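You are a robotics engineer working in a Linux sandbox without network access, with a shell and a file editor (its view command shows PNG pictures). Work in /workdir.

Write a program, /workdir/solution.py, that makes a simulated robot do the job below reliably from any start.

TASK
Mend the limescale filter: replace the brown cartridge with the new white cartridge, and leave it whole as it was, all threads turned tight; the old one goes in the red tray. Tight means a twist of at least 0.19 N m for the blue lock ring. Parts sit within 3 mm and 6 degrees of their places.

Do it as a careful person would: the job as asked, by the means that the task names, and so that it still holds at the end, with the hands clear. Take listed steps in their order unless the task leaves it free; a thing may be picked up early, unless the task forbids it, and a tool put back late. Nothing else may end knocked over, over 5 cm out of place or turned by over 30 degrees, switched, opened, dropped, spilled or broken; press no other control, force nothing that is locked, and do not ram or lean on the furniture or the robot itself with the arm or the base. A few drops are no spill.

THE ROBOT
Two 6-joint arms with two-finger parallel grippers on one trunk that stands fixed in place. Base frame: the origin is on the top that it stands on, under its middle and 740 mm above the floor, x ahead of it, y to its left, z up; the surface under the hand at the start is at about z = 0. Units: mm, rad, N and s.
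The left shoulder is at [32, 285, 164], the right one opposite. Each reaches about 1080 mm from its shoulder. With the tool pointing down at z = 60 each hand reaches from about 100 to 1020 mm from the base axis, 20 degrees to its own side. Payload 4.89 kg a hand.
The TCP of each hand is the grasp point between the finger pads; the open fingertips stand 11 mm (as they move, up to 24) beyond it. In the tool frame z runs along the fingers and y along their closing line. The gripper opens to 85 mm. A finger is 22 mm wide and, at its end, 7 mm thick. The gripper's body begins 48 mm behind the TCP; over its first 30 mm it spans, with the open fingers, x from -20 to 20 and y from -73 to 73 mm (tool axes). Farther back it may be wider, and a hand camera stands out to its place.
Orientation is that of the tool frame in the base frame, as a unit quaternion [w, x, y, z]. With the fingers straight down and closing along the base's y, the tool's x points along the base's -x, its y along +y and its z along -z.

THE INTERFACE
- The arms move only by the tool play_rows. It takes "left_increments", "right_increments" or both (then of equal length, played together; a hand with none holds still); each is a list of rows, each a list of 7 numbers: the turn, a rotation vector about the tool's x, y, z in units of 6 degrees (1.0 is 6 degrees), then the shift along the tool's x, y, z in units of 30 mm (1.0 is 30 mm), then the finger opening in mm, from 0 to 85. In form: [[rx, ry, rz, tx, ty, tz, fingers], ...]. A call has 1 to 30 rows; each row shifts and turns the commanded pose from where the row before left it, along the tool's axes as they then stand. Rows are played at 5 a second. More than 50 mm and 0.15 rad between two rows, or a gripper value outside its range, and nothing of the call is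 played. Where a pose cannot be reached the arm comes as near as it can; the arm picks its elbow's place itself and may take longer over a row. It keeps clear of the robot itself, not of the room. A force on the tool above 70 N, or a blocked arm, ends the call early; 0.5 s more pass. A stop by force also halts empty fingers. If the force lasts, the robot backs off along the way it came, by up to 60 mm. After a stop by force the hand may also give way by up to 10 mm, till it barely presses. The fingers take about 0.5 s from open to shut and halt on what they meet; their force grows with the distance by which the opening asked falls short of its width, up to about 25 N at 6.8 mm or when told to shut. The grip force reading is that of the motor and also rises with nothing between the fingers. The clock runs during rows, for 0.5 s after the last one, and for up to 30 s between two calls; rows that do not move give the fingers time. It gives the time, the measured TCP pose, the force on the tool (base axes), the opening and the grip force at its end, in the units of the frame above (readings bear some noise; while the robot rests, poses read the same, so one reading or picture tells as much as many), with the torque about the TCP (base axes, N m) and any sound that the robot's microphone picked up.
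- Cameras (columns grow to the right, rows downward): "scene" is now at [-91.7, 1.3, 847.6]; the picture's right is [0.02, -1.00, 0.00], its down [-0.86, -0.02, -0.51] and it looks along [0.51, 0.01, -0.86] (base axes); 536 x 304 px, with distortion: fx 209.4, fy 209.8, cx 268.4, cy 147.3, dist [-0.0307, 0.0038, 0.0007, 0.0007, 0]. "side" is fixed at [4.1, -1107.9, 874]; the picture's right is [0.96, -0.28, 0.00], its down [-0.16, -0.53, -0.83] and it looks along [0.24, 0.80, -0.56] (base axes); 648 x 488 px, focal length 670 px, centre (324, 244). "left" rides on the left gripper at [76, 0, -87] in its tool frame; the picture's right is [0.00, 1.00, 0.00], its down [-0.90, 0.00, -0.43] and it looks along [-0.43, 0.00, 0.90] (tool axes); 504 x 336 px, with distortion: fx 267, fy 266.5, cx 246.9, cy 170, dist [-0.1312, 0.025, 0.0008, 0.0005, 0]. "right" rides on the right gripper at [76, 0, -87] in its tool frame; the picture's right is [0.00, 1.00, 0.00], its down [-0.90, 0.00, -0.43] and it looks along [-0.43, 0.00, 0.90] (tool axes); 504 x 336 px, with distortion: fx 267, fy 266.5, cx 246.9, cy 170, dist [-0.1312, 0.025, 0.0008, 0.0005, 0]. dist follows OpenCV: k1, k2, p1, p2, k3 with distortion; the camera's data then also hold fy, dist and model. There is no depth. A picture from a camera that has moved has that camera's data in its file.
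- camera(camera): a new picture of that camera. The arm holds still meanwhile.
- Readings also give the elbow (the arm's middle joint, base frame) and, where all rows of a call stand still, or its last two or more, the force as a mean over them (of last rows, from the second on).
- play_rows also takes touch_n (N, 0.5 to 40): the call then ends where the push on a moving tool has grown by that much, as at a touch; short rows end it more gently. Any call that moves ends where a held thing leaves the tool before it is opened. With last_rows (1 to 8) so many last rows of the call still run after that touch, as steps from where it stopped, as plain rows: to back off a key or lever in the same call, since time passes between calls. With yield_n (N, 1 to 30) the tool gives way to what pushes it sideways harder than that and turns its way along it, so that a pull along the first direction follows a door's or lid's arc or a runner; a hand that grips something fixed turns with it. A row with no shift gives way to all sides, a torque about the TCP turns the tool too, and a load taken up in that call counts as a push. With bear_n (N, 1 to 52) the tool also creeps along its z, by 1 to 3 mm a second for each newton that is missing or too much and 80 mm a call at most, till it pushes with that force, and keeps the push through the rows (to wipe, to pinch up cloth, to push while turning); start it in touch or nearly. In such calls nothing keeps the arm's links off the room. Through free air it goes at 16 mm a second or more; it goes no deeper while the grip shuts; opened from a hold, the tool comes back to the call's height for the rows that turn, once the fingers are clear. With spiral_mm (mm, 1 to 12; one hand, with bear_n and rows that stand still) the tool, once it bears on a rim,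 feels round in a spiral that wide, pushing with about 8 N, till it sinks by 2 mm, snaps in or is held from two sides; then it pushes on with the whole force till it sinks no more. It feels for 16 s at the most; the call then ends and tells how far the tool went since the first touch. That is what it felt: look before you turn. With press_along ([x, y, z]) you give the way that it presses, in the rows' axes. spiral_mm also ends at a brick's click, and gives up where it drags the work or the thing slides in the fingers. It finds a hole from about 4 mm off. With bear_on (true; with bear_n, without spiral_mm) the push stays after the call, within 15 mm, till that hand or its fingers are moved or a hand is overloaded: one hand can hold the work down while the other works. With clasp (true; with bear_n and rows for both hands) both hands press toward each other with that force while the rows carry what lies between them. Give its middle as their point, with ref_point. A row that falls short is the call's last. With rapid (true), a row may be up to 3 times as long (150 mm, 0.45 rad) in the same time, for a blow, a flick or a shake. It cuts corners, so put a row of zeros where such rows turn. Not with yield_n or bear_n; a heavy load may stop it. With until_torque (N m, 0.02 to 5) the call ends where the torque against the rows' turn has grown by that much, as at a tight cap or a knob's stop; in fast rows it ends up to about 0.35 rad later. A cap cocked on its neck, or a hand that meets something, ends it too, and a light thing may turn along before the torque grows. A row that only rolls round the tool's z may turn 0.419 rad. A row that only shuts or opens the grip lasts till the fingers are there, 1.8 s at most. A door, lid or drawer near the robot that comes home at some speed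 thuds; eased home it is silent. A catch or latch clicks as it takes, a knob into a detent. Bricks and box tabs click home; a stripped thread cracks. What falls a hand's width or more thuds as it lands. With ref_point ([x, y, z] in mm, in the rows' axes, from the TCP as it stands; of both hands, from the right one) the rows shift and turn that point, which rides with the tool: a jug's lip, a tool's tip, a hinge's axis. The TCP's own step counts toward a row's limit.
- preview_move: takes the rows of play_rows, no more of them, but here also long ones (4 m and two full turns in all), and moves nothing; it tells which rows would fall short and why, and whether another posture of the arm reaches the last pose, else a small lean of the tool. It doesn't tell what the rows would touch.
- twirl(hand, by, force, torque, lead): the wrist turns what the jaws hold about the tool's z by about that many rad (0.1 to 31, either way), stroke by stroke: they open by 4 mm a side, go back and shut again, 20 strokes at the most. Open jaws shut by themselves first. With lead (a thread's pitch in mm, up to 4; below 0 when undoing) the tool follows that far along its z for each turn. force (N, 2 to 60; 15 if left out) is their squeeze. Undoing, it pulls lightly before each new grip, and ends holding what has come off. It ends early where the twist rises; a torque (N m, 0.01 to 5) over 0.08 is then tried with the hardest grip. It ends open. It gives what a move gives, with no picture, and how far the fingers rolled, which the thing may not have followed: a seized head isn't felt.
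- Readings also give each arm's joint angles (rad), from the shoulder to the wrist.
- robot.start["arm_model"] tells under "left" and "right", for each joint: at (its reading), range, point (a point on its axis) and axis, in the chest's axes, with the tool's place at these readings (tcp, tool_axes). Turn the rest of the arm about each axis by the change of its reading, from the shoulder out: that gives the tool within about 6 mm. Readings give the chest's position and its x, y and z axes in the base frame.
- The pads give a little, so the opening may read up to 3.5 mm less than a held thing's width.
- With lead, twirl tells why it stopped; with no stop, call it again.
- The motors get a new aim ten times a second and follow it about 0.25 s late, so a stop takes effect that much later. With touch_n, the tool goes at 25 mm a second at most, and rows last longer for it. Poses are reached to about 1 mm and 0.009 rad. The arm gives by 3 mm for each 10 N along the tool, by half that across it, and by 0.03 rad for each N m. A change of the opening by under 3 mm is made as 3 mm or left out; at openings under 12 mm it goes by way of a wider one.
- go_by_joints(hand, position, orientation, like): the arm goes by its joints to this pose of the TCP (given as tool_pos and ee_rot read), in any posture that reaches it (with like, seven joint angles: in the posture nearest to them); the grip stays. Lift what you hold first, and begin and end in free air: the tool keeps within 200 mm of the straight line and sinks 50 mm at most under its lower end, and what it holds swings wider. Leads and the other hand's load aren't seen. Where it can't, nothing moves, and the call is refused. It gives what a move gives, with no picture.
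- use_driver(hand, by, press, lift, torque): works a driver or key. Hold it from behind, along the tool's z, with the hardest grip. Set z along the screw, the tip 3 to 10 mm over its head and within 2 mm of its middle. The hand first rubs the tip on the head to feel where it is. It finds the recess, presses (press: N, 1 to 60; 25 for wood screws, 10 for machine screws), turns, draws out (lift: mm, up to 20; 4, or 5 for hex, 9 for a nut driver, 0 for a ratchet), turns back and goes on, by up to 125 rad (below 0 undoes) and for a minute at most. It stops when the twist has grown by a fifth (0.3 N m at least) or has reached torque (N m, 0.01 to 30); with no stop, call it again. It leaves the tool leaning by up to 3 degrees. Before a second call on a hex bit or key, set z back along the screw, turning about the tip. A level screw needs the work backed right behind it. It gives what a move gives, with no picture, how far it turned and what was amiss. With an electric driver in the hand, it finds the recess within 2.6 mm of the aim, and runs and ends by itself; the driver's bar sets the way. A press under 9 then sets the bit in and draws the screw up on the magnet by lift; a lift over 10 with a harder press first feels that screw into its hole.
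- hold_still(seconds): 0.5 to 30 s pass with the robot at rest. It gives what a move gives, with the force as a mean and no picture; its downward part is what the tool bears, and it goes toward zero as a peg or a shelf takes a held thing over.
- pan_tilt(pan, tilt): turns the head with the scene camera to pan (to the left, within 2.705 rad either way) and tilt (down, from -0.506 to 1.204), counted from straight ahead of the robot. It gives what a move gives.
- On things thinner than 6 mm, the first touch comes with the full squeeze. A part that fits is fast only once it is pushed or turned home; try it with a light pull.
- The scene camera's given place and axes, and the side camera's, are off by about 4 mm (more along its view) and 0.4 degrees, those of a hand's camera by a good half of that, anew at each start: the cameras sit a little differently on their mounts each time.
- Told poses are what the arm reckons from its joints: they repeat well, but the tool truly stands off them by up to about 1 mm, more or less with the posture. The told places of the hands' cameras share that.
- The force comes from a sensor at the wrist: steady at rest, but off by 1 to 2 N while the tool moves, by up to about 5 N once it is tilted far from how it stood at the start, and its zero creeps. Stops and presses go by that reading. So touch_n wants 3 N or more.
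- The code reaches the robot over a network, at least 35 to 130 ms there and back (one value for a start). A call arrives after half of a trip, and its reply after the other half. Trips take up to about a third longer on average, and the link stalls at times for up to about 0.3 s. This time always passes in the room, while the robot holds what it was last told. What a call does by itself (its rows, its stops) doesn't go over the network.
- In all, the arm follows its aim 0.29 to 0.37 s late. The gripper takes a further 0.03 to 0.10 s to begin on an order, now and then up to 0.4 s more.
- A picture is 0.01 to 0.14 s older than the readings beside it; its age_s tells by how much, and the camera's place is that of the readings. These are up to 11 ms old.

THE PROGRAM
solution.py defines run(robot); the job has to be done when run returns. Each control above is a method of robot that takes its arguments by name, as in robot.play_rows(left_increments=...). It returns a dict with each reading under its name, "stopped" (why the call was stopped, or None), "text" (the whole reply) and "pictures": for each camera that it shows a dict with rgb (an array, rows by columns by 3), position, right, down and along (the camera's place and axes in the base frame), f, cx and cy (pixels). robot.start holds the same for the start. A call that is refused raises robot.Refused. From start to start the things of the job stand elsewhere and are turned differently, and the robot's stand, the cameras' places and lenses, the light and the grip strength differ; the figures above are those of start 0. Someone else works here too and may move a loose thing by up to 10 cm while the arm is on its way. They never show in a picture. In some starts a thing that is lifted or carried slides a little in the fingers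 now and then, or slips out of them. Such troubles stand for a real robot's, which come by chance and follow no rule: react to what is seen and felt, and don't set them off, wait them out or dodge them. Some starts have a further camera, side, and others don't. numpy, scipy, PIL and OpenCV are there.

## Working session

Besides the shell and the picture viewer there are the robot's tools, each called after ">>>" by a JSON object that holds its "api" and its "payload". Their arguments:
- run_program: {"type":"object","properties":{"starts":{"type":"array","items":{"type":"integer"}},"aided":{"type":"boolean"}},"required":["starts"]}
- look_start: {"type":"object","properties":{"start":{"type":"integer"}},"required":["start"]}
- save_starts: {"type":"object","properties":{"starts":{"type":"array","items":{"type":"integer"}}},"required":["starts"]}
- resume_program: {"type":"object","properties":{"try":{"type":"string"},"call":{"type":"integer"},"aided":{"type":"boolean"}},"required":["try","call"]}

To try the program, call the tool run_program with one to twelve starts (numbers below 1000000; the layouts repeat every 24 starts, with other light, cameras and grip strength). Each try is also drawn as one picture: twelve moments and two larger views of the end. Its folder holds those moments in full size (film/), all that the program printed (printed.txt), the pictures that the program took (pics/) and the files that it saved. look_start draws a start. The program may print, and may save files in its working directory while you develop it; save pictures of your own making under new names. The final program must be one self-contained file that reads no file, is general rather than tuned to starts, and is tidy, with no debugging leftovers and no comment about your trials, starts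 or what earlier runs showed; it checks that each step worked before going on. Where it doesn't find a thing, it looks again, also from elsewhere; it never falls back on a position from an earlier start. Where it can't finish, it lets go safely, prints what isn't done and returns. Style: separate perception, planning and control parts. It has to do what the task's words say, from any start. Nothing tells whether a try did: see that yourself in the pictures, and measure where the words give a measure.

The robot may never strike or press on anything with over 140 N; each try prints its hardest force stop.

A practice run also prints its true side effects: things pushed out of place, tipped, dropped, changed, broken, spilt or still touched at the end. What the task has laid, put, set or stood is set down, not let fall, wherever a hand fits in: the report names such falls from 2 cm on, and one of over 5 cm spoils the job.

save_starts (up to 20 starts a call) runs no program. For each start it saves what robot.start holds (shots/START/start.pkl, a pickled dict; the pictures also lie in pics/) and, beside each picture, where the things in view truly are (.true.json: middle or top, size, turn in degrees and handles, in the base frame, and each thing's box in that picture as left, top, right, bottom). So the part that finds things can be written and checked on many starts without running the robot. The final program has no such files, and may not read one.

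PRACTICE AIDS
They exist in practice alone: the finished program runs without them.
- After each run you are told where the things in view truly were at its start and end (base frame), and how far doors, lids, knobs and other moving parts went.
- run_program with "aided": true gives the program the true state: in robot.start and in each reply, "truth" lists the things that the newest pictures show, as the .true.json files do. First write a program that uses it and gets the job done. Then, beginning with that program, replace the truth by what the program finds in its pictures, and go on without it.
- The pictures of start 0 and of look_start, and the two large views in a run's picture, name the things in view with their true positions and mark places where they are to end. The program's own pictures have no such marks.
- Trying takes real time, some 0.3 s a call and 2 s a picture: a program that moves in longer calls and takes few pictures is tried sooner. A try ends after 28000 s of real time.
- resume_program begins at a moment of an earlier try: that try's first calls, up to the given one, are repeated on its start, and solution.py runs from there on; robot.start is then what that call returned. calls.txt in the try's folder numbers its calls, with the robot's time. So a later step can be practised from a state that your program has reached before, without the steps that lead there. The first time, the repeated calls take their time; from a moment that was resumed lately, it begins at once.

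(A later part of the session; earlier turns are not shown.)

```bash
cd /workdir && cat dev/p3_ctrl.py dev/dbg.py dev/c1.py dev/mont.py dev/grid.py
```

```text
# ======================================================================================
# Control
# ======================================================================================

OPEN = 85.0


class Arm:
    """One arm and its gripper. Rows are relative, so the commanded pose is tracked here."""

    def __init__(self, robot, side):
        self.robot, self.side = robot, side
        self.pose = Pose(np.zeros(3), 0.0, 0.0)
        self.opening = OPEN
        self._read(robot.start)
        self.adopt_reading()

    def _read(self, reply):
        prefix = self.side + "_"
        w, x, y, z = reply[prefix + "ee_rot"]
        self.reply = reply
        self.place = np.array(reply[prefix + "tool_pos"], float)
        self.axes = Rotation.from_quat([x, y, z, w]).as_matrix()
        self.force = np.array(reply.get(prefix + "mean force", reply[prefix + "force"]), float)
        self.torque = np.array(reply[prefix + "wrist_torque"], float)
        self.width = reply[prefix + "opening"]

    def measured(self):
        yaw = self.pose.yaw + wrap(bearing(self.axes[:, 1]) - 90.0 - self.pose.yaw)
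        return Pose(self.place, yaw, math.degrees(math.atan2(self.axes[2, 0], -self.axes[2, 2])))

    def adopt_reading(self):
        """Takes the measured pose as the commanded one."""
        self.pose = self.measured()
        self._aim = (self.place, self.axes)

    def _rows(self, poses):
        """Rows for these poses, rounded as the robot rounds them, and the aim after each."""
        (place, axes), rows, aims = self._aim, [], []
        for pose in poses:
            turn = Rotation.from_matrix(axes.T @ tool_axes(pose.yaw, pose.tilt)).as_rotvec().round(4)
            shift = (axes.T @ (pose.p - place)).round(1)
            rows.append([float(v) for v in (*np.degrees(turn) / 6.0, *shift / 30.0, self.opening)])
            place, axes = place + axes @ shift, axes @ Rotation.from_rotvec(turn).as_matrix()
            aims.append((place, axes))
        return rows, aims

    def _stop_on(self, path):
        """After an early end, the command lies on the path where the tool got to."""
        here = self.measured()
        fine = [q for a, b in zip(path, path[1:]) for q in [a] + between(a, b, 0.2, 0.2)]
        misses = [np.linalg.norm(q.p - here.p) + 2 * math.hypot(q.yaw - here.yaw, q.tilt - here.tilt) for q in fine]
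        if min(misses) > 8.0:
            self.adopt_reading()
        else:
            self.pose = fine[int(np.argmin(misses))]
            self._aim = (self.pose.p, tool_axes(self.pose.yaw, self.pose.tilt))

    def follow(self, poses, **options):
        """Plays the poses, one row each. False if a call ended early."""
        for first in range(0, len(poses), 30):
            part = poses[first:first + 30]
            rows, aims = self._rows(part)
            self._read(self.robot.play_rows(**{self.side + "_increments": rows}, **options))
            self.fell_short = "out of reach" in self.reply["text"]
            if self.reply["stopped"] or self.fell_short:
                self._stop_on([self.pose] + part)
                return False
            self.pose, self._aim = part[-1], aims[-1]
        return True

    def can_follow(self, poses):
        """Asks the robot, without moving, whether the arm gets through these poses."""
        keep = np.unique(np.linspace(0, len(poses) - 1, min(30, len(poses))).round().astype(int))
        rows, _ = self._rows([poses[i] for i in keep])
        try:
            return "fall short" not in self.robot.preview_move(**{self.side + "_increments": rows})["text"]
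        except self.robot.Refused:
            return True

    def move(self, pose, shift=ROW_SHIFT, turn=ROW_TURN, **options):
        return self.follow(between(self.pose, pose, shift, turn), **options)

    def set_fingers(self, opening):
        self.opening = float(opening)
        self.follow([self.pose])

    def wait(self, seconds=0.5):
        self._read(self.robot.hold_still(seconds=seconds))

    def picture(self):
        return self.robot.camera(camera=self.side)["pictures"][self.side]

import pickle
np.set_printoptions(precision=1, suppress=True, linewidth=170)
TRUTH = {}
def note_truth(r):
    for t in r.get('truth', []) or []: TRUTH[t['name']] = t
def tr(k): return np.array(TRUTH[k].get('centre', TRUTH[k].get('top')), float)

def run(robot):
    note_truth(robot.start)
    plan = Planner(robot.start); arms = {s: Arm(robot, s) for s in SIDES}
    shots = []
    def shot(tag, cam):
        r = robot.camera(camera=cam); note_truth(r)
        a = arms.get(cam)
        shots.append(dict(tag=tag, cam=cam, pic=r['pictures'][cam], tcp=None if a is None else (a.place, a.axes), truth=dict(TRUTH)))
    def go(s, goal, skip=()):
        a = arms[s]; goal = plan.links[s].unwound(goal)
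        path, room = plan.route(s, a.pose, goal, finger_spheres(85), skip)
        if room < 0: print('no route', s, goal, room); return False
        ok = a.follow(path)
        if not ok: print('short', s, goal, 'room %.0f' % room, [l for l in a.reply['text'].split('\n') if 'reach' in l or 'stopped' in l])
        return ok
    for s in SIDES:
        a = arms[s]; a.move(raised(a.pose, SAFE_Z + 10)._replace(yaw=0., tilt=0.)); go(s, plan.links[s].rest_pose())
    robot.pan_tilt(pan=0., tilt=1.15); shot('scene', 'scene')
    for s, P, tilt in (('right', (330, -220), 8), ('left', (300, 170), 20)):
        for d in ((0, 0), (0, 60), (60, 0)):
            go(s, Pose(at(np.add(P, d), 410), 0., tilt)); shot('survey', s)
        go(s, plan.links[s].rest_pose())
    H = tr('limescale filter head')
    if 'limescale filter leaflet' in TRUTH:
        t = TRUTH['limescale filter leaflet']; u = toward(t['yaw']); v = toward(t['yaw'] + 90)
        plan.set_obstacle('leaf', np.array([at(t['centre'], 0) + a * u + (-96 + 170 * k) * v + 265 * k * UP for a in np.linspace(-210, 210, 30) for k in np.linspace(0, 1, 20)]))
    plan.set_obstacle('head', tube_points(at(H, 0), UP, 128, 25))
    for s in SIDES:
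        n = 0
        for yaw in (-90, -30, 30, 90):
            for z, tilt in ((165, 0),):
                p = plan.links[s].unwound(Pose(at(H, z), yaw, tilt))
                room = plan.room(s, [p], finger_spheres(85))[0]
                print(s, yaw, 'room %.0f' % room)
                if room > -15 and go(s, p): shot('ring', s)
        if s == 'left' and 'white cartridge' in TRUTH:
            W = tr('white cartridge')
            if go(s, Pose(at(W, 250), 0., 10.)): shot('cart_hi', s)
            W = tr('white cartridge')
            if go(s, Pose(at(W, W[2] + 85), 0., 0.)): shot('cart', s)
        if s == 'right' and 'red tray' in TRUTH:
            W = tr('red tray')
            if go(s, Pose(at(W, 200), 0., 0.)): shot('tray', s)
        go(s, plan.links[s].rest_pose())
    pickle.dump(shots, open('shots.pkl', 'wb'))
import sys
from PIL import Image, ImageDraw
out, cols, scale = sys.argv[1], int(sys.argv[2]), float(sys.argv[3])
fs = sys.argv[4:]
ims=[Image.open(f).convert('RGB') for f in fs]
w=int(max(i.width for i in ims)*scale); h=int(max(i.height for i in ims)*scale)
W=Image.new('RGB',(w*cols,h*((len(ims)+cols-1)//cols)))
for k,(f,im) in enumerate(zip(fs,ims)):
    im=im.resize((int(im.width*scale),int(im.height*scale)),Image.LANCZOS)
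    ImageDraw.Draw(im).text((3,3),f[-34:],fill=(255,255,0))
    W.paste(im,((k%cols)*w,(k//cols)*h))
W.save(out)
import json, sys, numpy as np, cv2
def load(f):
    c=json.load(open(f[:-4]+'.json')); c['rgb']=cv2.imread(f)[...,::-1].copy(); return c
def proj(c,P):
    R=np.array([c['right'],c['down'],c['along']]); X=(np.array(P,float).reshape(-1,3)-c['position'])@R.T
    K=np.array([[c['f'],0,c['cx']],[0,c.get('fy',c['f']),c['cy']],[0,0,1]])
    return cv2.projectPoints(X,np.zeros(3),np.zeros(3),K,np.array(c.get('dist',[0]*5),float))[0].reshape(-1,2)
import glob
fs=sorted(glob.glob('*left.png'))[1:]
outs=[]
for f in (fs[1],fs[3]):
    c=load(f)
    xs=np.arange(-150,150,.4); zs=np.arange(290,-40,-.4)
    X,Z=np.meshgrid(xs,zs)
    uv=proj(c,np.stack([400-X,np.full(X.shape,-120.),260+Z],-1)).reshape(*X.shape,2).astype(np.float32)
    im=cv2.remap(c['rgb'],uv[...,0],uv[...,1],cv2.INTER_CUBIC)
    im=(255*(im/255.)**.6).astype(np.uint8)
    for x in range(-140,150,20): cv2.line(im,(int((x+150)/.4),0),(int((x+150)/.4),2000),(255,255,0) if x else (255,0,0),1); cv2.putText(im,str(x),(int((x+150)/.4),12),0,.4,(255,0,0))
    for z in range(-20,290,20): cv2.line(im,(0,int((290-z)/.4)),(2000,int((290-z)/.4)),(255,255,0) if z else (255,0,0),1); cv2.putText(im,str(z),(0,int((290-z)/.4)),0,.4,(255,0,0))
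    outs.append(im)
cv2.imwrite('/workdir/pics/m.png',np.hstack(outs)[...,::-1])
```

View /workdir/start0/pics/000_scene.png

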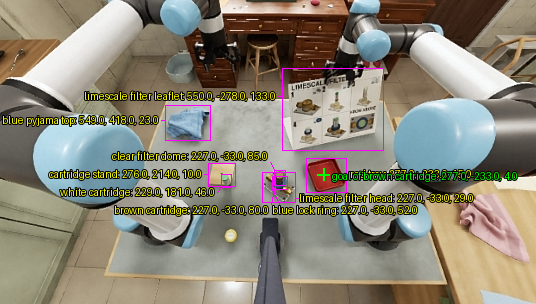

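View /workdir/start0/pics/000_side.png

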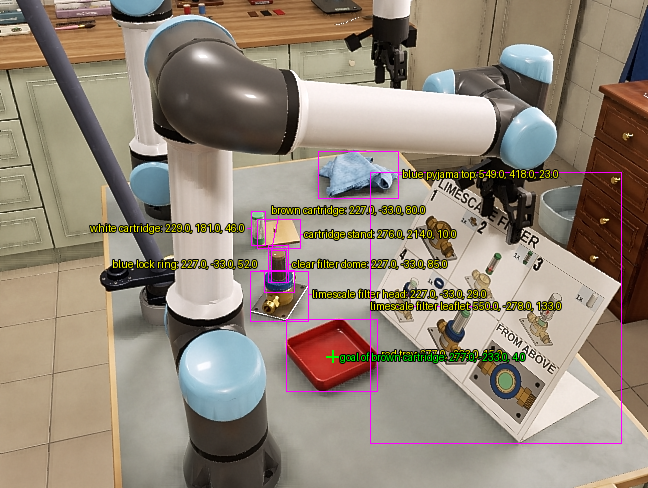

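>>> {"api": "run_program", "payload": {"starts": [1,2], "aided": true}}

```text
start 1: the program ran to its end; ended at 86 s after 44 calls; force stops 0; side effects: none; picture: runs/014_start1/film.png
truly, at the start (base frame, mm): limescale filter head middle [277.0, 5.0, 29.0], turned -86.0 degrees; white cartridge middle [248.0, 211.0, 46.0], turned -2.0 degrees; clear filter dome middle [277.0, 5.0, 85.0], turned -86.0 degrees; blue lock ring middle [277.0, 5.0, 52.0], turned -86.0 degrees; brown cartridge middle [277.0, 5.0, 80.0], turned -86.0 degrees; scale scrap top [237.0, -218.0, 4.0], turned -75.0 degrees; limescale filter leaflet middle [495.0, -370.0, 133.0], turned -81.0 degrees; blue pyjama top middle [499.0, 418.0, 23.0], its own corners (two of the hem, then the upper outer ends) [[410.0, 398.0, 2.0], [480.0, 339.0, 15.0], [554.0, 330.0, 11.0], [464.0, 519.0, 1.0]], the middle of its top edge [606.0, 384.0, 14.0], 24% lying open; red tray middle [237.0, -218.0, 15.0], turned -75.0 degrees; cartridge stand middle [212.0, 240.0, 10.0], turned -90.0 degrees
truly, at the end (base frame, mm): limescale filter head middle [277.0, 5.0, 29.0], turned -86.0 degrees; white cartridge middle [248.0, 211.0, 46.0], turned -2.0 degrees; clear filter dome middle [277.0, 5.0, 85.0], turned -86.0 degrees; blue lock ring middle [277.0, 5.0, 52.0], turned -86.0 degrees; brown cartridge middle [277.0, 5.0, 80.0], turned -86.0 degrees; scale scrap top [237.0, -218.0, 4.0], turned -75.0 degrees; wet flannel middle [347.0, -780.0, 35.0], its own corners [[473.0, -762.0, 23.0], [386.0, -758.0, 23.0], [200.0, -811.0, 23.0], [393.0, -874.0, 24.0]], 49% lying open; damp guest towel middle [52.0, -822.0, 35.0], its own corners [[143.0, -791.0, 23.0], [44.0,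 -736.0, 23.0], [-106.0, -914.0, 23.0], [149.0, -928.0, 24.0]], 49% lying open
right -90 room 24
right -30 room 23
right 30 room 23
right 90 room 24
left -90 room 24
left -30 room 23
left 30 room 23
left 90 room 24

start 2: the program ran to its end; ended at 85 s after 42 calls; force stops 0; side effects: none; picture: runs/014_start2/film.png
truly, at the start (base frame, mm): limescale filter head middle [244.0, 21.0, 29.0], turned -117.0 degrees; white cartridge middle [185.0, 265.0, 14.0], turned 147.0 degrees; clear filter dome middle [244.0, 21.0, 85.0], turned -117.0 degrees; blue lock ring middle [244.0, 21.0, 52.0], turned -117.0 degrees; brown cartridge middle [244.0, 21.0, 80.0], turned -117.0 degrees; scale scrap top [92.0, -193.0, 4.0], turned -121.0 degrees; limescale filter leaflet middle [416.0, -358.0, 133.0], turned -90.0 degrees; blue pyjama top middle [399.0, 418.0, 23.0], its own corners (two of the hem, then the upper outer ends) [[310.0, 398.0, 2.0], [380.0, 339.0, 15.0], [454.0, 330.0, 11.0], [364.0, 519.0, 1.0]], the middle of its top edge [506.0, 384.0, 14.0], 24% lying open
truly, at the end (base frame, mm): limescale filter head middle [244.0, 21.0, 29.0], turned -117.0 degrees; white cartridge middle [185.0, 265.0, 14.0], turned 147.0 degrees; clear filter dome middle [244.0, 21.0, 85.0], turned -117.0 degrees; blue lock ring middle [244.0, 21.0, 52.0], turned -117.0 degrees; brown cartridge middle [244.0, 21.0, 80.0], turned -117.0 degrees; scale scrap top [92.0, -193.0, 4.0], turned -121.0 degrees; wet flannel middle [247.0, -780.0, 35.0], its own corners [[373.0, -762.0, 23.0], [286.0, -758.0, 23.0], [100.0, -811.0, 23.0], [293.0, -874.0, 24.0]], 49% lying open
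right -90 room 24
right -30 room 23
right 30 room 23
right 90 room 24
left -90 room 24
left -30 room 23
left 30 room 23
left 90 room 24
no route left Pose(p=array([185., 265.,  99.]), yaw=0.0, tilt=0.0) -10.535215159967493
```

```bash
cd /workdir && ls runs/014_start1 runs/014_start1/pics | head -60 && python3 dev/mont.py pics/m.png 4 0.8 $(ls runs/014_start1/pics/*.png | tail -18)
```

```text
runs/014_start1:
calls.txt
film
film.png
pics
printed.txt
shots.pkl
solution.py

runs/014_start1/pics:
000_left.json
000_left.png
000_right.json
000_right.png
000_scene.json
000_scene.png
000_side.json
000_side.png
008_scene.json
008_scene.png
010_right.json
010_right.png
013_right.json
013_right.png
015_right.json
015_right.png
019_left.json
019_left.png
022_left.json
022_left.png
024_left.json
024_left.png
029_right.json
029_right.png
031_right.json
031_right.png
034_right.json
034_right.png
036_right.json
036_right.png
039_right.json
039_right.png
044_left.json
044_left.png
046_left.json
046_left.png
049_left.json
049_left.png
051_left.json
051_left.png
054_left.json
054_left.png
056_left.json
056_left.png
```

View /workdir/pics/m.png

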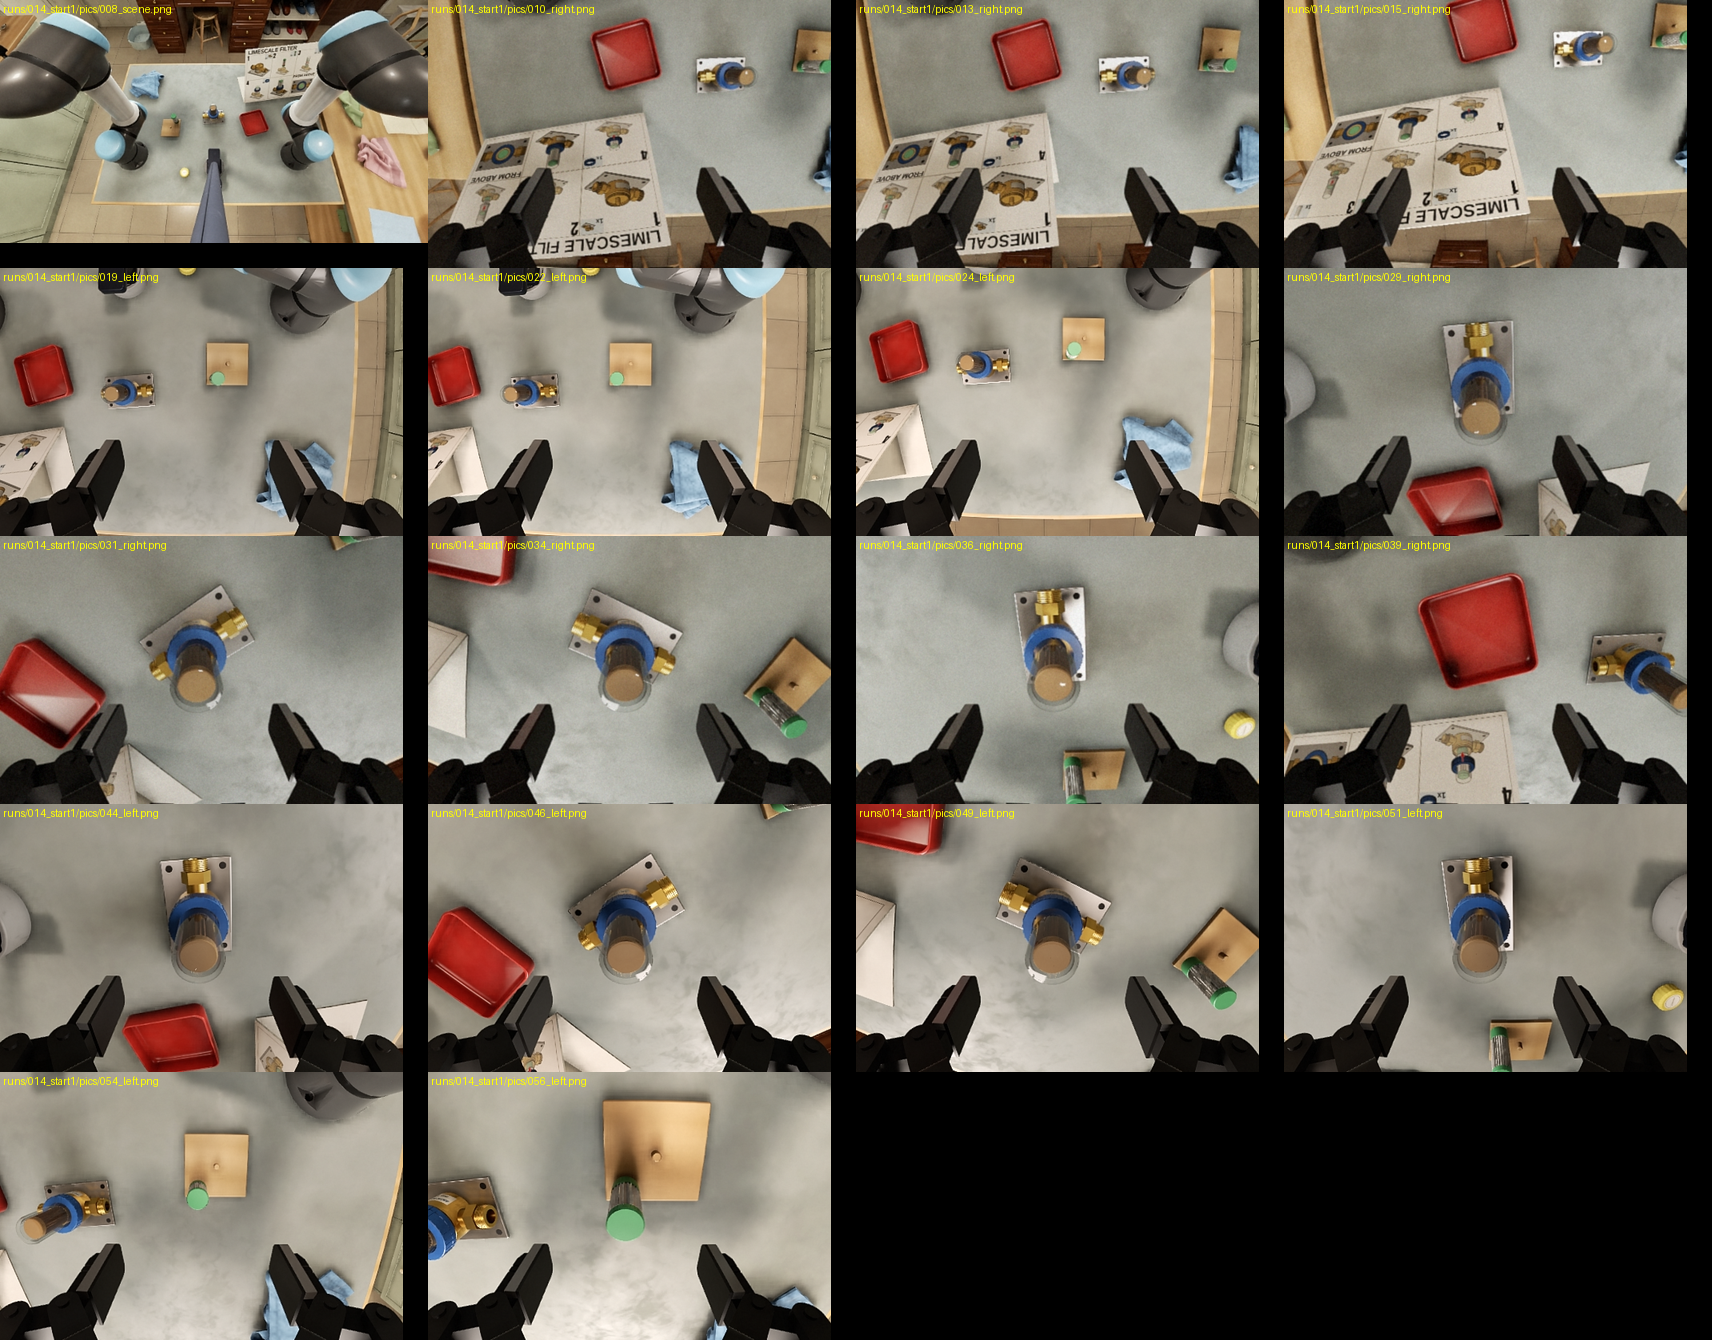

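```bash
cd /workdir && sed -i "s/Pose(at(W, W\[2\] + 85), 0., 0.)/Pose(at(W, 130), 0., 0.)/; s/print(s, yaw, 'room %.0f' % room)/if room < 15: print(s, yaw, 'room %.0f' % room)/" dev/c1.py && cat dev/p0_base.py dev/p2_plan.py dev/p3_ctrl.py dev/dbg.py dev/c1.py > solution.py
```

```text
(no output)
```

>>> {"api": "run_program", "payload": {"starts": [0,3,4,5,6,7,8,9,10,11,12,13], "aided": true}}

```text
start 0: the program ran to its end; ended at 84 s after 44 calls; force stops 0; side effects: none; picture: runs/015_start0/film.png
truly, at the start (base frame, mm): limescale filter head middle [227.0, -33.0, 29.0], turned -127.0 degrees; white cartridge middle [229.0, 181.0, 46.0], turned -122.0 degrees; clear filter dome middle [227.0, -33.0, 85.0], turned -127.0 degrees; blue lock ring middle [227.0, -33.0, 52.0], turned -127.0 degrees; brown cartridge middle [227.0, -33.0, 80.0], turned -127.0 degrees; scale scrap top [277.0, -233.0, 4.0], turned -75.0 degrees; limescale filter leaflet middle [550.0, -278.0, 133.0], turned -75.0 degrees; red tray middle [277.0, -233.0, 15.0], turned -75.0 degrees; blue pyjama top middle [549.0, 418.0, 23.0], its own corners (two of the hem, then the upper outer ends) [[460.0, 398.0, 2.0], [530.0, 339.0, 15.0], [604.0, 330.0, 11.0], [514.0, 519.0, 1.0]], the middle of its top edge [656.0, 384.0, 14.0], 24% lying open; cartridge stand middle [276.0, 214.0, 10.0], turned -93.0 degrees
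truly, at the end (base frame, mm): limescale filter head middle [227.0, -33.0, 29.0], turned -127.0 degrees; white cartridge middle [229.0, 181.0, 46.0], turned -122.0 degrees; clear filter dome middle [227.0, -33.0, 85.0], turned -127.0 degrees; blue lock ring middle [227.0, -33.0, 52.0], turned -127.0 degrees; brown cartridge middle [227.0, -33.0, 80.0], turned -127.0 degrees; scale scrap top [277.0, -233.0, 4.0], turned -75.0 degrees; wet flannel middle [397.0, -780.0, 35.0], its own corners [[523.0, -762.0, 23.0], [436.0, -758.0, 23.0], [250.0, -811.0, 23.0], [443.0, -874.0, 24.0]], 49% lying open; damp guest towel middle [102.0, -822.0, 35.0], its own corners [[193.0, -791.0, 23.0], [94.0, -736.0, 23.0], [-56.0, -914.0, 23.0], [199.0, -928.0, 24.0]], 49% lying open

start 3: the program ran to its end; ended at 85 s after 44 calls; force stops 0; side effects: none; picture: runs/015_start3/film.png
truly, at the start (base frame, mm): limescale filter head middle [174.0, 39.0, 29.0], turned -67.0 degrees; white cartridge middle [220.0, 312.0, 14.0], turned 27.0 degrees; clear filter dome middle [174.0, 39.0, 85.0], turned -67.0 degrees; blue lock ring middle [174.0, 39.0, 52.0], turned -67.0 degrees; brown cartridge middle [174.0, 39.0, 80.0], turned -67.0 degrees; scale scrap top [275.0, -156.0, 4.0], turned -60.0 degrees; blue pyjama top middle [499.0, 468.0, 23.0], its own corners (two of the hem, then the upper outer ends) [[410.0, 448.0, 2.0], [480.0, 389.0, 15.0], [554.0, 380.0, 11.0], [464.0, 569.0, 1.0]], the middle of its top edge [606.0, 434.0, 14.0], 24% lying open; limescale filter leaflet middle [542.0, -322.0, 133.0], turned -96.0 degrees; red tray middle [275.0, -156.0, 15.0], turned -60.0 degrees
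truly, at the end (base frame, mm): limescale filter head middle [174.0, 39.0, 29.0], turned -67.0 degrees; white cartridge middle [220.0, 312.0, 14.0], turned 27.0 degrees; clear filter dome middle [174.0, 39.0, 85.0], turned -67.0 degrees; blue lock ring middle [174.0, 39.0, 52.0], turned -67.0 degrees; brown cartridge middle [174.0, 39.0, 80.0], turned -67.0 degrees; scale scrap top [275.0, -156.0, 4.0], turned -60.0 degrees; wet flannel middle [347.0, -730.0, 35.0], its own corners [[473.0, -712.0, 23.0], [386.0, -708.0, 23.0], [200.0, -761.0, 23.0], [393.0, -824.0, 24.0]], 49% lying open; damp guest towel middle [52.0, -772.0, 35.0], its own corners [[143.0, -741.0, 23.0], [44.0, -686.0, 23.0], [-106.0, -864.0, 23.0], [149.0, -878.0, 24.0]], 49% lying open
short left Pose(p=array([220., 312., 130.]), yaw=0.0, tilt=0.0) room 3 ["left hand out of reach, approached as far as the arm can: row 5 (row 5: the arm would meet the robot's body; short by 18.0 mm and 0.0 rad)"]

start 4: the program ran to its end; ended at 82 s after 45 calls; force stops 0; side effects: none; picture: runs/015_start4/film.png
truly, at the start (base frame, mm): limescale filter head middle [396.0, -114.0, 29.0], turned -14.0 degrees; white cartridge middle [262.0, 186.0, 46.0], turned 66.0 degrees; clear filter dome middle [396.0, -114.0, 85.0], turned -14.0 degrees; blue lock ring middle [396.0, -114.0, 52.0], turned -14.0 degrees; brown cartridge middle [396.0, -114.0, 80.0], turned -14.0 degrees; scale scrap top [287.0, -302.0, 4.0], turned -93.0 degrees; limescale filter leaflet middle [612.0, -382.0, 133.0], turned -90.0 degrees; blue pyjama top middle [549.0, 368.0, 23.0], its own corners (two of the hem, then the upper outer ends) [[460.0, 348.0, 2.0], [530.0, 289.0, 15.0], [604.0,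 280.0, 11.0], [513.0, 469.0, 1.0]], the middle of its top edge [656.0, 335.0, 14.0], 24% lying open; red tray middle [287.0, -302.0, 15.0], turned -93.0 degrees; cartridge stand middle [245.0, 203.0, 10.0], turned -72.0 degrees; wet flannel middle [397.0, -830.0, 35.0], its own corners [[524.0, -812.0, 23.0], [436.0, -807.0, 23.0], [251.0, -861.0, 23.0], [443.0, -924.0, 24.0]], 49% lying open
truly, at the end (base frame, mm): limescale filter head middle [396.0, -114.0, 29.0], turned -14.0 degrees; white cartridge middle [262.0, 186.0, 46.0], turned 66.0 degrees; clear filter dome middle [396.0, -114.0, 85.0], turned -14.0 degrees; blue lock ring middle [396.0, -114.0, 52.0], turned -14.0 degrees; brown cartridge middle [396.0, -114.0, 80.0], turned -14.0 degrees; scale scrap top [287.0, -302.0, 4.0], turned -93.0 degrees; wet flannel middle [397.0, -830.0, 35.0], its own corners [[524.0, -812.0, 23.0], [436.0, -807.0, 23.0], [251.0, -861.0, 23.0], [443.0, -924.0, 24.0]], 49% lying open; damp guest towel middle [103.0, -872.0, 35.0], its own corners [[194.0, -841.0, 23.0], [94.0, -786.0, 23.0], [-55.0, -964.0, 23.0], [199.0, -978.0, 24.0]], 49% lying open

start 5: the program ran to its end; ended at 90 s after 45 calls; force stops 0; side effects: none; picture: runs/015_start5/film.png
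truly, at the start (base frame, mm): limescale filter head middle [291.0, -65.0, 29.0], turned -177.0 degrees; white cartridge middle [214.0, 170.0, 46.0], turned 166.0 degrees; clear filter dome middle [291.0, -65.0, 85.0], turned -177.0 degrees; blue lock ring middle [291.0, -65.0, 52.0], turned -177.0 degrees; brown cartridge middle [291.0, -65.0, 80.0], turned -177.0 degrees; scale scrap top [201.0, -274.0, 4.0], turned -56.0 degrees; limescale filter leaflet middle [509.0, -349.0, 133.0], turned -91.0 degrees; blue pyjama top middle [449.0, 368.0, 23.0], its own corners (two of the hem, then the upper outer ends) [[360.0, 348.0, 2.0], [430.0, 289.0, 15.0], [504.0, 280.0, 11.0], [414.0, 469.0, 1.0]], the middle of its top edge [556.0, 334.0, 14.0], 24% lying open
truly, at the end (base frame, mm): limescale filter head middle [291.0, -65.0, 29.0], turned -177.0 degrees; white cartridge middle [214.0, 170.0, 46.0], turned 166.0 degrees; clear filter dome middle [291.0, -65.0, 85.0], turned -177.0 degrees; blue lock ring middle [291.0, -65.0, 52.0], turned -177.0 degrees; brown cartridge middle [291.0, -65.0, 80.0], turned -177.0 degrees; scale scrap top [201.0, -274.0, 4.0], turned -56.0 degrees; wet flannel middle [297.0, -830.0, 35.0], its own corners [[423.0, -812.0, 23.0], [336.0, -808.0, 23.0], [150.0, -861.0, 23.0], [343.0, -924.0, 24.0]], 49% lying open

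start 6: the program ran to its end; ended at 81 s after 45 calls; force stops 0; side effects: none; picture: runs/015_start6/film.png
truly, at the start (base frame, mm): limescale filter head middle [251.0, 40.0, 29.0], turned -117.0 degrees; white cartridge middle [384.0, 296.0, 14.0], turned -24.0 degrees; clear filter dome middle [251.0, 40.0, 85.0], turned -117.0 degrees; blue lock ring middle [251.0, 40.0, 52.0], turned -117.0 degrees; brown cartridge middle [251.0, 40.0, 80.0], turned -117.0 degrees; scale scrap top [360.0, -305.0, 4.0], turned -85.0 degrees; limescale filter leaflet middle [611.0, -327.0, 133.0], turned -75.0 degrees; blue pyjama top middle [599.0, 418.0, 23.0], its own corners (two of the hem, then the upper outer ends) [[510.0, 398.0, 2.0], [580.0, 339.0, 15.0], [654.0, 330.0, 11.0], [564.0, 519.0, 1.0]], the middle of its top edge [706.0, 384.0, 14.0], 24% lying open; red tray middle [360.0, -305.0, 15.0], turned -85.0 degrees; cartridge stand middle [314.0, 217.0, 10.0], turned -98.0 degrees
truly, at the end (base frame, mm): limescale filter head middle [251.0, 40.0, 29.0], turned -117.0 degrees; white cartridge middle [384.0, 296.0, 14.0], turned -24.0 degrees; clear filter dome middle [251.0, 40.0, 85.0], turned -117.0 degrees; blue lock ring middle [251.0, 40.0, 52.0], turned -117.0 degrees; brown cartridge middle [251.0, 40.0, 80.0], turned -117.0 degrees; scale scrap top [360.0, -305.0, 4.0], turned -85.0 degrees; damp guest towel middle [152.0, -822.0, 35.0], its own corners [[243.0, -791.0, 23.0], [144.0, -736.0, 23.0], [-6.0, -914.0, 23.0], [249.0, -928.0, 24.0]], 49% lying open; wet flannel middle [447.0, -780.0, 35.0], its own corners [[573.0, -762.0, 23.0], [486.0, -758.0, 23.0], [300.0, -811.0, 23.0], [493.0, -874.0, 24.0]],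 49% lying open

start 7: the program ran to its end; ended at 87 s after 45 calls; force stops 0; side effects: none; picture: runs/015_start7/film.png
truly, at the start (base frame, mm): limescale filter head middle [226.0, 48.0, 29.0], turned -141.0 degrees; white cartridge middle [263.0, 204.0, 46.0], turned -146.0 degrees; clear filter dome middle [226.0, 48.0, 85.0], turned -141.0 degrees; blue lock ring middle [226.0, 48.0, 52.0], turned -141.0 degrees; brown cartridge middle [226.0, 48.0, 80.0], turned -141.0 degrees; scale scrap top [354.0, -249.0, 4.0], turned -116.0 degrees; blue pyjama top middle [599.0, 418.0, 23.0], its own corners (two of the hem, then the upper outer ends) [[510.0, 398.0, 2.0], [580.0, 339.0, 15.0], [654.0, 330.0, 11.0], [564.0, 519.0, 1.0]], the middle of its top edge [706.0, 384.0, 14.0], 24% lying open; limescale filter leaflet middle [631.0, -352.0, 133.0], turned -86.0 degrees; red tray middle [354.0, -249.0, 15.0], turned -116.0 degrees
truly, at the end (base frame, mm): limescale filter head middle [226.0, 48.0, 29.0], turned -141.0 degrees; white cartridge middle [263.0, 204.0, 46.0], turned -146.0 degrees; clear filter dome middle [226.0, 48.0, 85.0], turned -141.0 degrees; blue lock ring middle [226.0, 48.0, 52.0], turned -141.0 degrees; brown cartridge middle [226.0, 48.0, 80.0], turned -141.0 degrees; scale scrap top [354.0, -249.0, 4.0], turned -116.0 degrees; damp guest towel middle [152.0, -822.0, 35.0], its own corners [[243.0, -791.0, 23.0], [144.0, -736.0, 23.0], [-6.0, -914.0, 23.0], [249.0, -928.0, 24.0]], 49% lying open; wet flannel middle [447.0, -780.0, 35.0], its own corners [[573.0, -762.0, 23.0], [486.0, -758.0, 23.0], [300.0, -811.0, 23.0], [493.0, -874.0, 24.0]], 49% lying open

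start 8: the program ran to its end; ended at 84 s after 44 calls; force stops 0; side effects: none; picture: runs/015_start8/film.png
truly, at the start (base frame, mm): limescale filter head middle [263.0, 20.0, 29.0], turned -96.0 degrees; white cartridge middle [350.0, 274.0, 14.0], turned -15.0 degrees; clear filter dome middle [263.0, 20.0, 85.0], turned -96.0 degrees; blue lock ring middle [263.0, 20.0, 52.0], turned -96.0 degrees; brown cartridge middle [263.0, 20.0, 80.0], turned -96.0 degrees; scale scrap top [375.0, -283.0, 4.0], turned -62.0 degrees; limescale filter leaflet middle [632.0, -311.0, 133.0], turned -97.0 degrees; red tray middle [375.0, -283.0, 15.0], turned -62.0 degrees; blue pyjama top middle [599.0, 418.0, 23.0], its own corners (two of the hem, then the upper outer ends) [[510.0, 398.0, 2.0], [580.0, 339.0, 15.0], [654.0, 330.0, 11.0], [564.0, 519.0, 1.0]], the middle of its top edge [706.0, 384.0, 14.0], 24% lying open
truly, at the end (base frame, mm): limescale filter head middle [263.0, 20.0, 29.0], turned -96.0 degrees; white cartridge middle [350.0, 274.0, 14.0], turned -15.0 degrees; clear filter dome middle [263.0, 20.0, 85.0], turned -96.0 degrees; blue lock ring middle [263.0, 20.0, 52.0], turned -96.0 degrees; brown cartridge middle [263.0, 20.0, 80.0], turned -96.0 degrees; scale scrap top [375.0, -283.0, 4.0], turned -62.0 degrees; damp guest towel middle [152.0, -822.0, 35.0], its own corners [[243.0, -791.0, 23.0], [144.0, -736.0, 23.0], [-6.0, -914.0, 23.0], [249.0, -928.0, 24.0]], 49% lying open; wet flannel middle [447.0, -780.0, 35.0], its own corners [[573.0, -762.0, 23.0], [486.0, -758.0, 23.0], [300.0, -811.0, 23.0], [493.0, -874.0, 24.0]], 49% lying open

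start 9: the program ran to its end; ended at 86 s after 43 calls; force stops 0; side effects: none; picture: runs/015_start9/film.png
truly, at the start (base frame, mm): limescale filter head middle [130.0, -24.0, 29.0], turned -98.0 degrees; white cartridge middle [112.0, 120.0, 46.0], turned -165.0 degrees; clear filter dome middle [130.0, -24.0, 85.0], turned -98.0 degrees; blue lock ring middle [130.0, -24.0, 52.0], turned -98.0 degrees; brown cartridge middle [130.0, -24.0, 80.0], turned -98.0 degrees; limescale filter leaflet middle [475.0, -367.0, 133.0], turned -96.0 degrees; blue pyjama top middle [449.0, 368.0, 23.0], its own corners (two of the hem, then the upper outer ends) [[360.0, 348.0, 2.0], [430.0, 289.0, 15.0], [504.0, 280.0, 11.0], [414.0, 469.0, 1.0]], the middle of its top edge [556.0, 334.0, 14.0], 24% lying open
truly, at the end (base frame, mm): limescale filter head middle [130.0, -24.0, 29.0], turned -98.0 degrees; white cartridge middle [112.0, 120.0, 46.0], turned -165.0 degrees; clear filter dome middle [130.0, -24.0, 85.0], turned -98.0 degrees; blue lock ring middle [130.0, -24.0, 52.0], turned -98.0 degrees; brown cartridge middle [130.0, -24.0, 80.0], turned -98.0 degrees; scale scrap top [153.0, -279.0, 4.0], turned -87.0 degrees; wet flannel middle [297.0, -830.0, 35.0], its own corners [[423.0, -812.0, 23.0], [336.0, -808.0, 23.0], [150.0, -861.0, 23.0], [343.0, -924.0, 24.0]], 49% lying open
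right -90 room 5
right 90 room 5
no route right Pose(p=array([ 153., -279.,  200.]), yaw=0.0, tilt=0.0) -999.0
left -90 room 5
left 90 room 5

start 10: the program ran to its end; ended at 82 s after 44 calls; force stops 0; side effects: none; picture: runs/015_start10/film.png
truly, at the start (base frame, mm): limescale filter head middle [270.0, 8.0, 29.0], turned -36.0 degrees; white cartridge middle [294.0, 229.0, 46.0], turned -50.0 degrees; clear filter dome middle [270.0, 8.0, 85.0], turned -36.0 degrees; blue lock ring middle [270.0, 8.0, 52.0], turned -36.0 degrees; brown cartridge middle [270.0, 8.0, 80.0], turned -36.0 degrees; scale scrap top [317.0, -269.0, 4.0], turned -107.0 degrees; blue pyjama top middle [549.0, 368.0, 23.0], its own corners (two of the hem, then the upper outer ends) [[460.0, 348.0, 2.0], [530.0, 289.0, 15.0], [604.0, 280.0, 11.0], [514.0, 469.0, 1.0]], the middle of its top edge [656.0, 334.0, 14.0], 24% lying open; limescale filter leaflet middle [564.0, -365.0, 133.0], turned -78.0 degrees; red tray middle [317.0, -269.0, 15.0], turned -107.0 degrees
truly, at the end (base frame, mm): limescale filter head middle [270.0, 8.0, 29.0], turned -36.0 degrees; white cartridge middle [294.0, 229.0, 46.0], turned -50.0 degrees; clear filter dome middle [270.0, 8.0, 85.0], turned -36.0 degrees; blue lock ring middle [270.0, 8.0, 52.0], turned -36.0 degrees; brown cartridge middle [270.0, 8.0, 80.0], turned -36.0 degrees; scale scrap top [317.0, -269.0, 4.0], turned -107.0 degrees; wet flannel middle [397.0, -830.0, 35.0], its own corners [[523.0, -812.0, 23.0], [436.0, -808.0, 23.0], [250.0, -861.0, 23.0], [443.0, -924.0, 24.0]], 49% lying open; damp guest towel middle [102.0, -872.0, 35.0], its own corners [[193.0, -841.0, 23.0], [94.0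, -786.0, 23.0], [-56.0, -964.0, 23.0], [199.0, -978.0, 24.0]], 49% lying open

start 11: the program ran to its end; ended at 86 s after 45 calls; force stops 0; side effects: none; picture: runs/015_start11/film.png
truly, at the start (base frame, mm): limescale filter head middle [452.0, -92.0, 29.0], turned -123.0 degrees; white cartridge middle [369.0, 252.0, 38.0], turned -57.0 degrees; clear filter dome middle [452.0, -92.0, 85.0], turned -123.0 degrees; blue lock ring middle [452.0, -92.0, 52.0], turned -123.0 degrees; brown cartridge middle [452.0, -92.0, 80.0], turned -123.0 degrees; scale scrap top [281.0, -264.0, 4.0], turned -98.0 degrees; limescale filter leaflet middle [644.0, -373.0, 133.0], turned -89.0 degrees; blue pyjama top middle [599.0, 418.0, 23.0], its own corners (two of the hem, then the upper outer ends) [[510.0, 398.0, 2.0], [580.0, 339.0, 15.0], [654.0, 330.0, 11.0], [564.0, 519.0, 1.0]], the middle of its top edge [706.0, 384.0, 14.0], 24% lying open; cartridge stand middle [281.0, 204.0, 10.0], turned -122.0 degrees
truly, at the end (base frame, mm): limescale filter head middle [452.0, -92.0, 29.0], turned -123.0 degrees; white cartridge middle [369.0, 252.0, 38.0], turned -57.0 degrees; clear filter dome middle [452.0, -92.0, 85.0], turned -123.0 degrees; blue lock ring middle [452.0, -92.0, 52.0], turned -123.0 degrees; brown cartridge middle [452.0, -92.0, 80.0], turned -123.0 degrees; scale scrap top [281.0, -264.0, 4.0], turned -98.0 degrees; damp guest towel middle [152.0, -822.0, 35.0], its own corners [[243.0, -791.0, 23.0], [144.0, -736.0, 23.0], [-6.0, -914.0, 23.0], [249.0, -928.0, 24.0]], 49% lying open; wet flannel middle [447.0, -780.0, 35.0], its own corners [[573.0, -762.0, 23.0], [486.0, -758.0, 23.0], [300.0, -811.0, 23.0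], [493.0, -874.0, 24.0]], 49% lying open

start 12: the program ran to its end; ended at 83 s after 45 calls; force stops 0; side effects: none; picture: runs/015_start12/film.png
truly, at the start (base frame, mm): limescale filter head middle [235.0, 96.0, 29.0], turned -152.0 degrees; white cartridge middle [309.0, 263.0, 46.0], turned -70.0 degrees; clear filter dome middle [235.0, 96.0, 85.0], turned -152.0 degrees; blue lock ring middle [235.0, 96.0, 52.0], turned -152.0 degrees; brown cartridge middle [235.0, 96.0, 80.0], turned -152.0 degrees; scale scrap top [278.0, -247.0, 4.0], turned -66.0 degrees; limescale filter leaflet middle [589.0, -259.0, 133.0], turned -85.0 degrees; blue pyjama top middle [549.0, 468.0, 23.0], its own corners (two of the hem, then the upper outer ends) [[460.0, 448.0, 2.0], [530.0, 389.0, 15.0], [604.0, 380.0, 11.0], [514.0, 569.0, 1.0]], the middle of its top edge [656.0, 434.0, 14.0], 24% lying open; red tray middle [278.0, -247.0, 15.0], turned -66.0 degrees; cartridge stand middle [262.0, 268.0, 10.0], turned -84.0 degrees
truly, at the end (base frame, mm): limescale filter head middle [235.0, 96.0, 29.0], turned -152.0 degrees; white cartridge middle [309.0, 263.0, 46.0], turned -70.0 degrees; clear filter dome middle [235.0, 96.0, 85.0], turned -152.0 degrees; blue lock ring middle [235.0, 96.0, 52.0], turned -152.0 degrees; brown cartridge middle [235.0, 96.0, 80.0], turned -152.0 degrees; scale scrap top [278.0, -247.0, 4.0], turned -66.0 degrees; wet flannel middle [397.0, -730.0, 35.0], its own corners [[523.0, -712.0, 23.0], [436.0, -708.0, 23.0], [250.0, -761.0, 23.0], [443.0, -824.0, 24.0]], 49% lying open; damp guest towel middle [102.0, -772.0, 35.0], its own corners [[193.0, -741.0, 23.0], [94.0, -686.0, 23.0], [-56.0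, -864.0, 23.0], [199.0, -878.0, 24.0]], 49% lying open

start 13: the program ran to its end; ended at 84 s after 45 calls; force stops 0; side effects: none; picture: runs/015_start13/film.png
truly, at the start (base frame, mm): limescale filter head middle [219.0, 83.0, 29.0], turned -115.0 degrees; white cartridge middle [234.0, 242.0, 46.0], turned 162.0 degrees; clear filter dome middle [219.0, 83.0, 85.0], turned -115.0 degrees; blue lock ring middle [219.0, 83.0, 52.0], turned -115.0 degrees; brown cartridge middle [219.0, 83.0, 80.0], turned -115.0 degrees; scale scrap top [220.0, -144.0, 4.0], turned -92.0 degrees; blue pyjama top middle [499.0, 468.0, 23.0], its own corners (two of the hem, then the upper outer ends) [[410.0, 448.0, 2.0], [480.0, 389.0, 15.0], [554.0, 380.0, 11.0], [464.0, 569.0, 1.0]], the middle of its top edge [606.0, 434.0, 14.0], 24% lying open; limescale filter leaflet middle [506.0, -298.0, 133.0], turned -101.0 degrees
truly, at the end (base frame, mm): limescale filter head middle [219.0, 83.0, 29.0], turned -115.0 degrees; white cartridge middle [234.0, 242.0, 46.0], turned 162.0 degrees; clear filter dome middle [219.0, 83.0, 85.0], turned -115.0 degrees; blue lock ring middle [219.0, 83.0, 52.0], turned -115.0 degrees; brown cartridge middle [219.0, 83.0, 80.0], turned -115.0 degrees; scale scrap top [220.0, -144.0, 4.0], turned -92.0 degrees; wet flannel middle [347.0, -730.0, 35.0], its own corners [[473.0, -712.0, 23.0], [386.0, -708.0, 23.0], [200.0, -761.0, 23.0], [393.0, -824.0, 24.0]], 49% lying open; damp guest towel middle [52.0, -772.0, 35.0], its own corners [[143.0, -741.0, 23.0], [44.0, -686.0, 23.0], [-106.0, -864.0, 23.0], [149.0, -878.0, 24.0]], 49% lying open
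```

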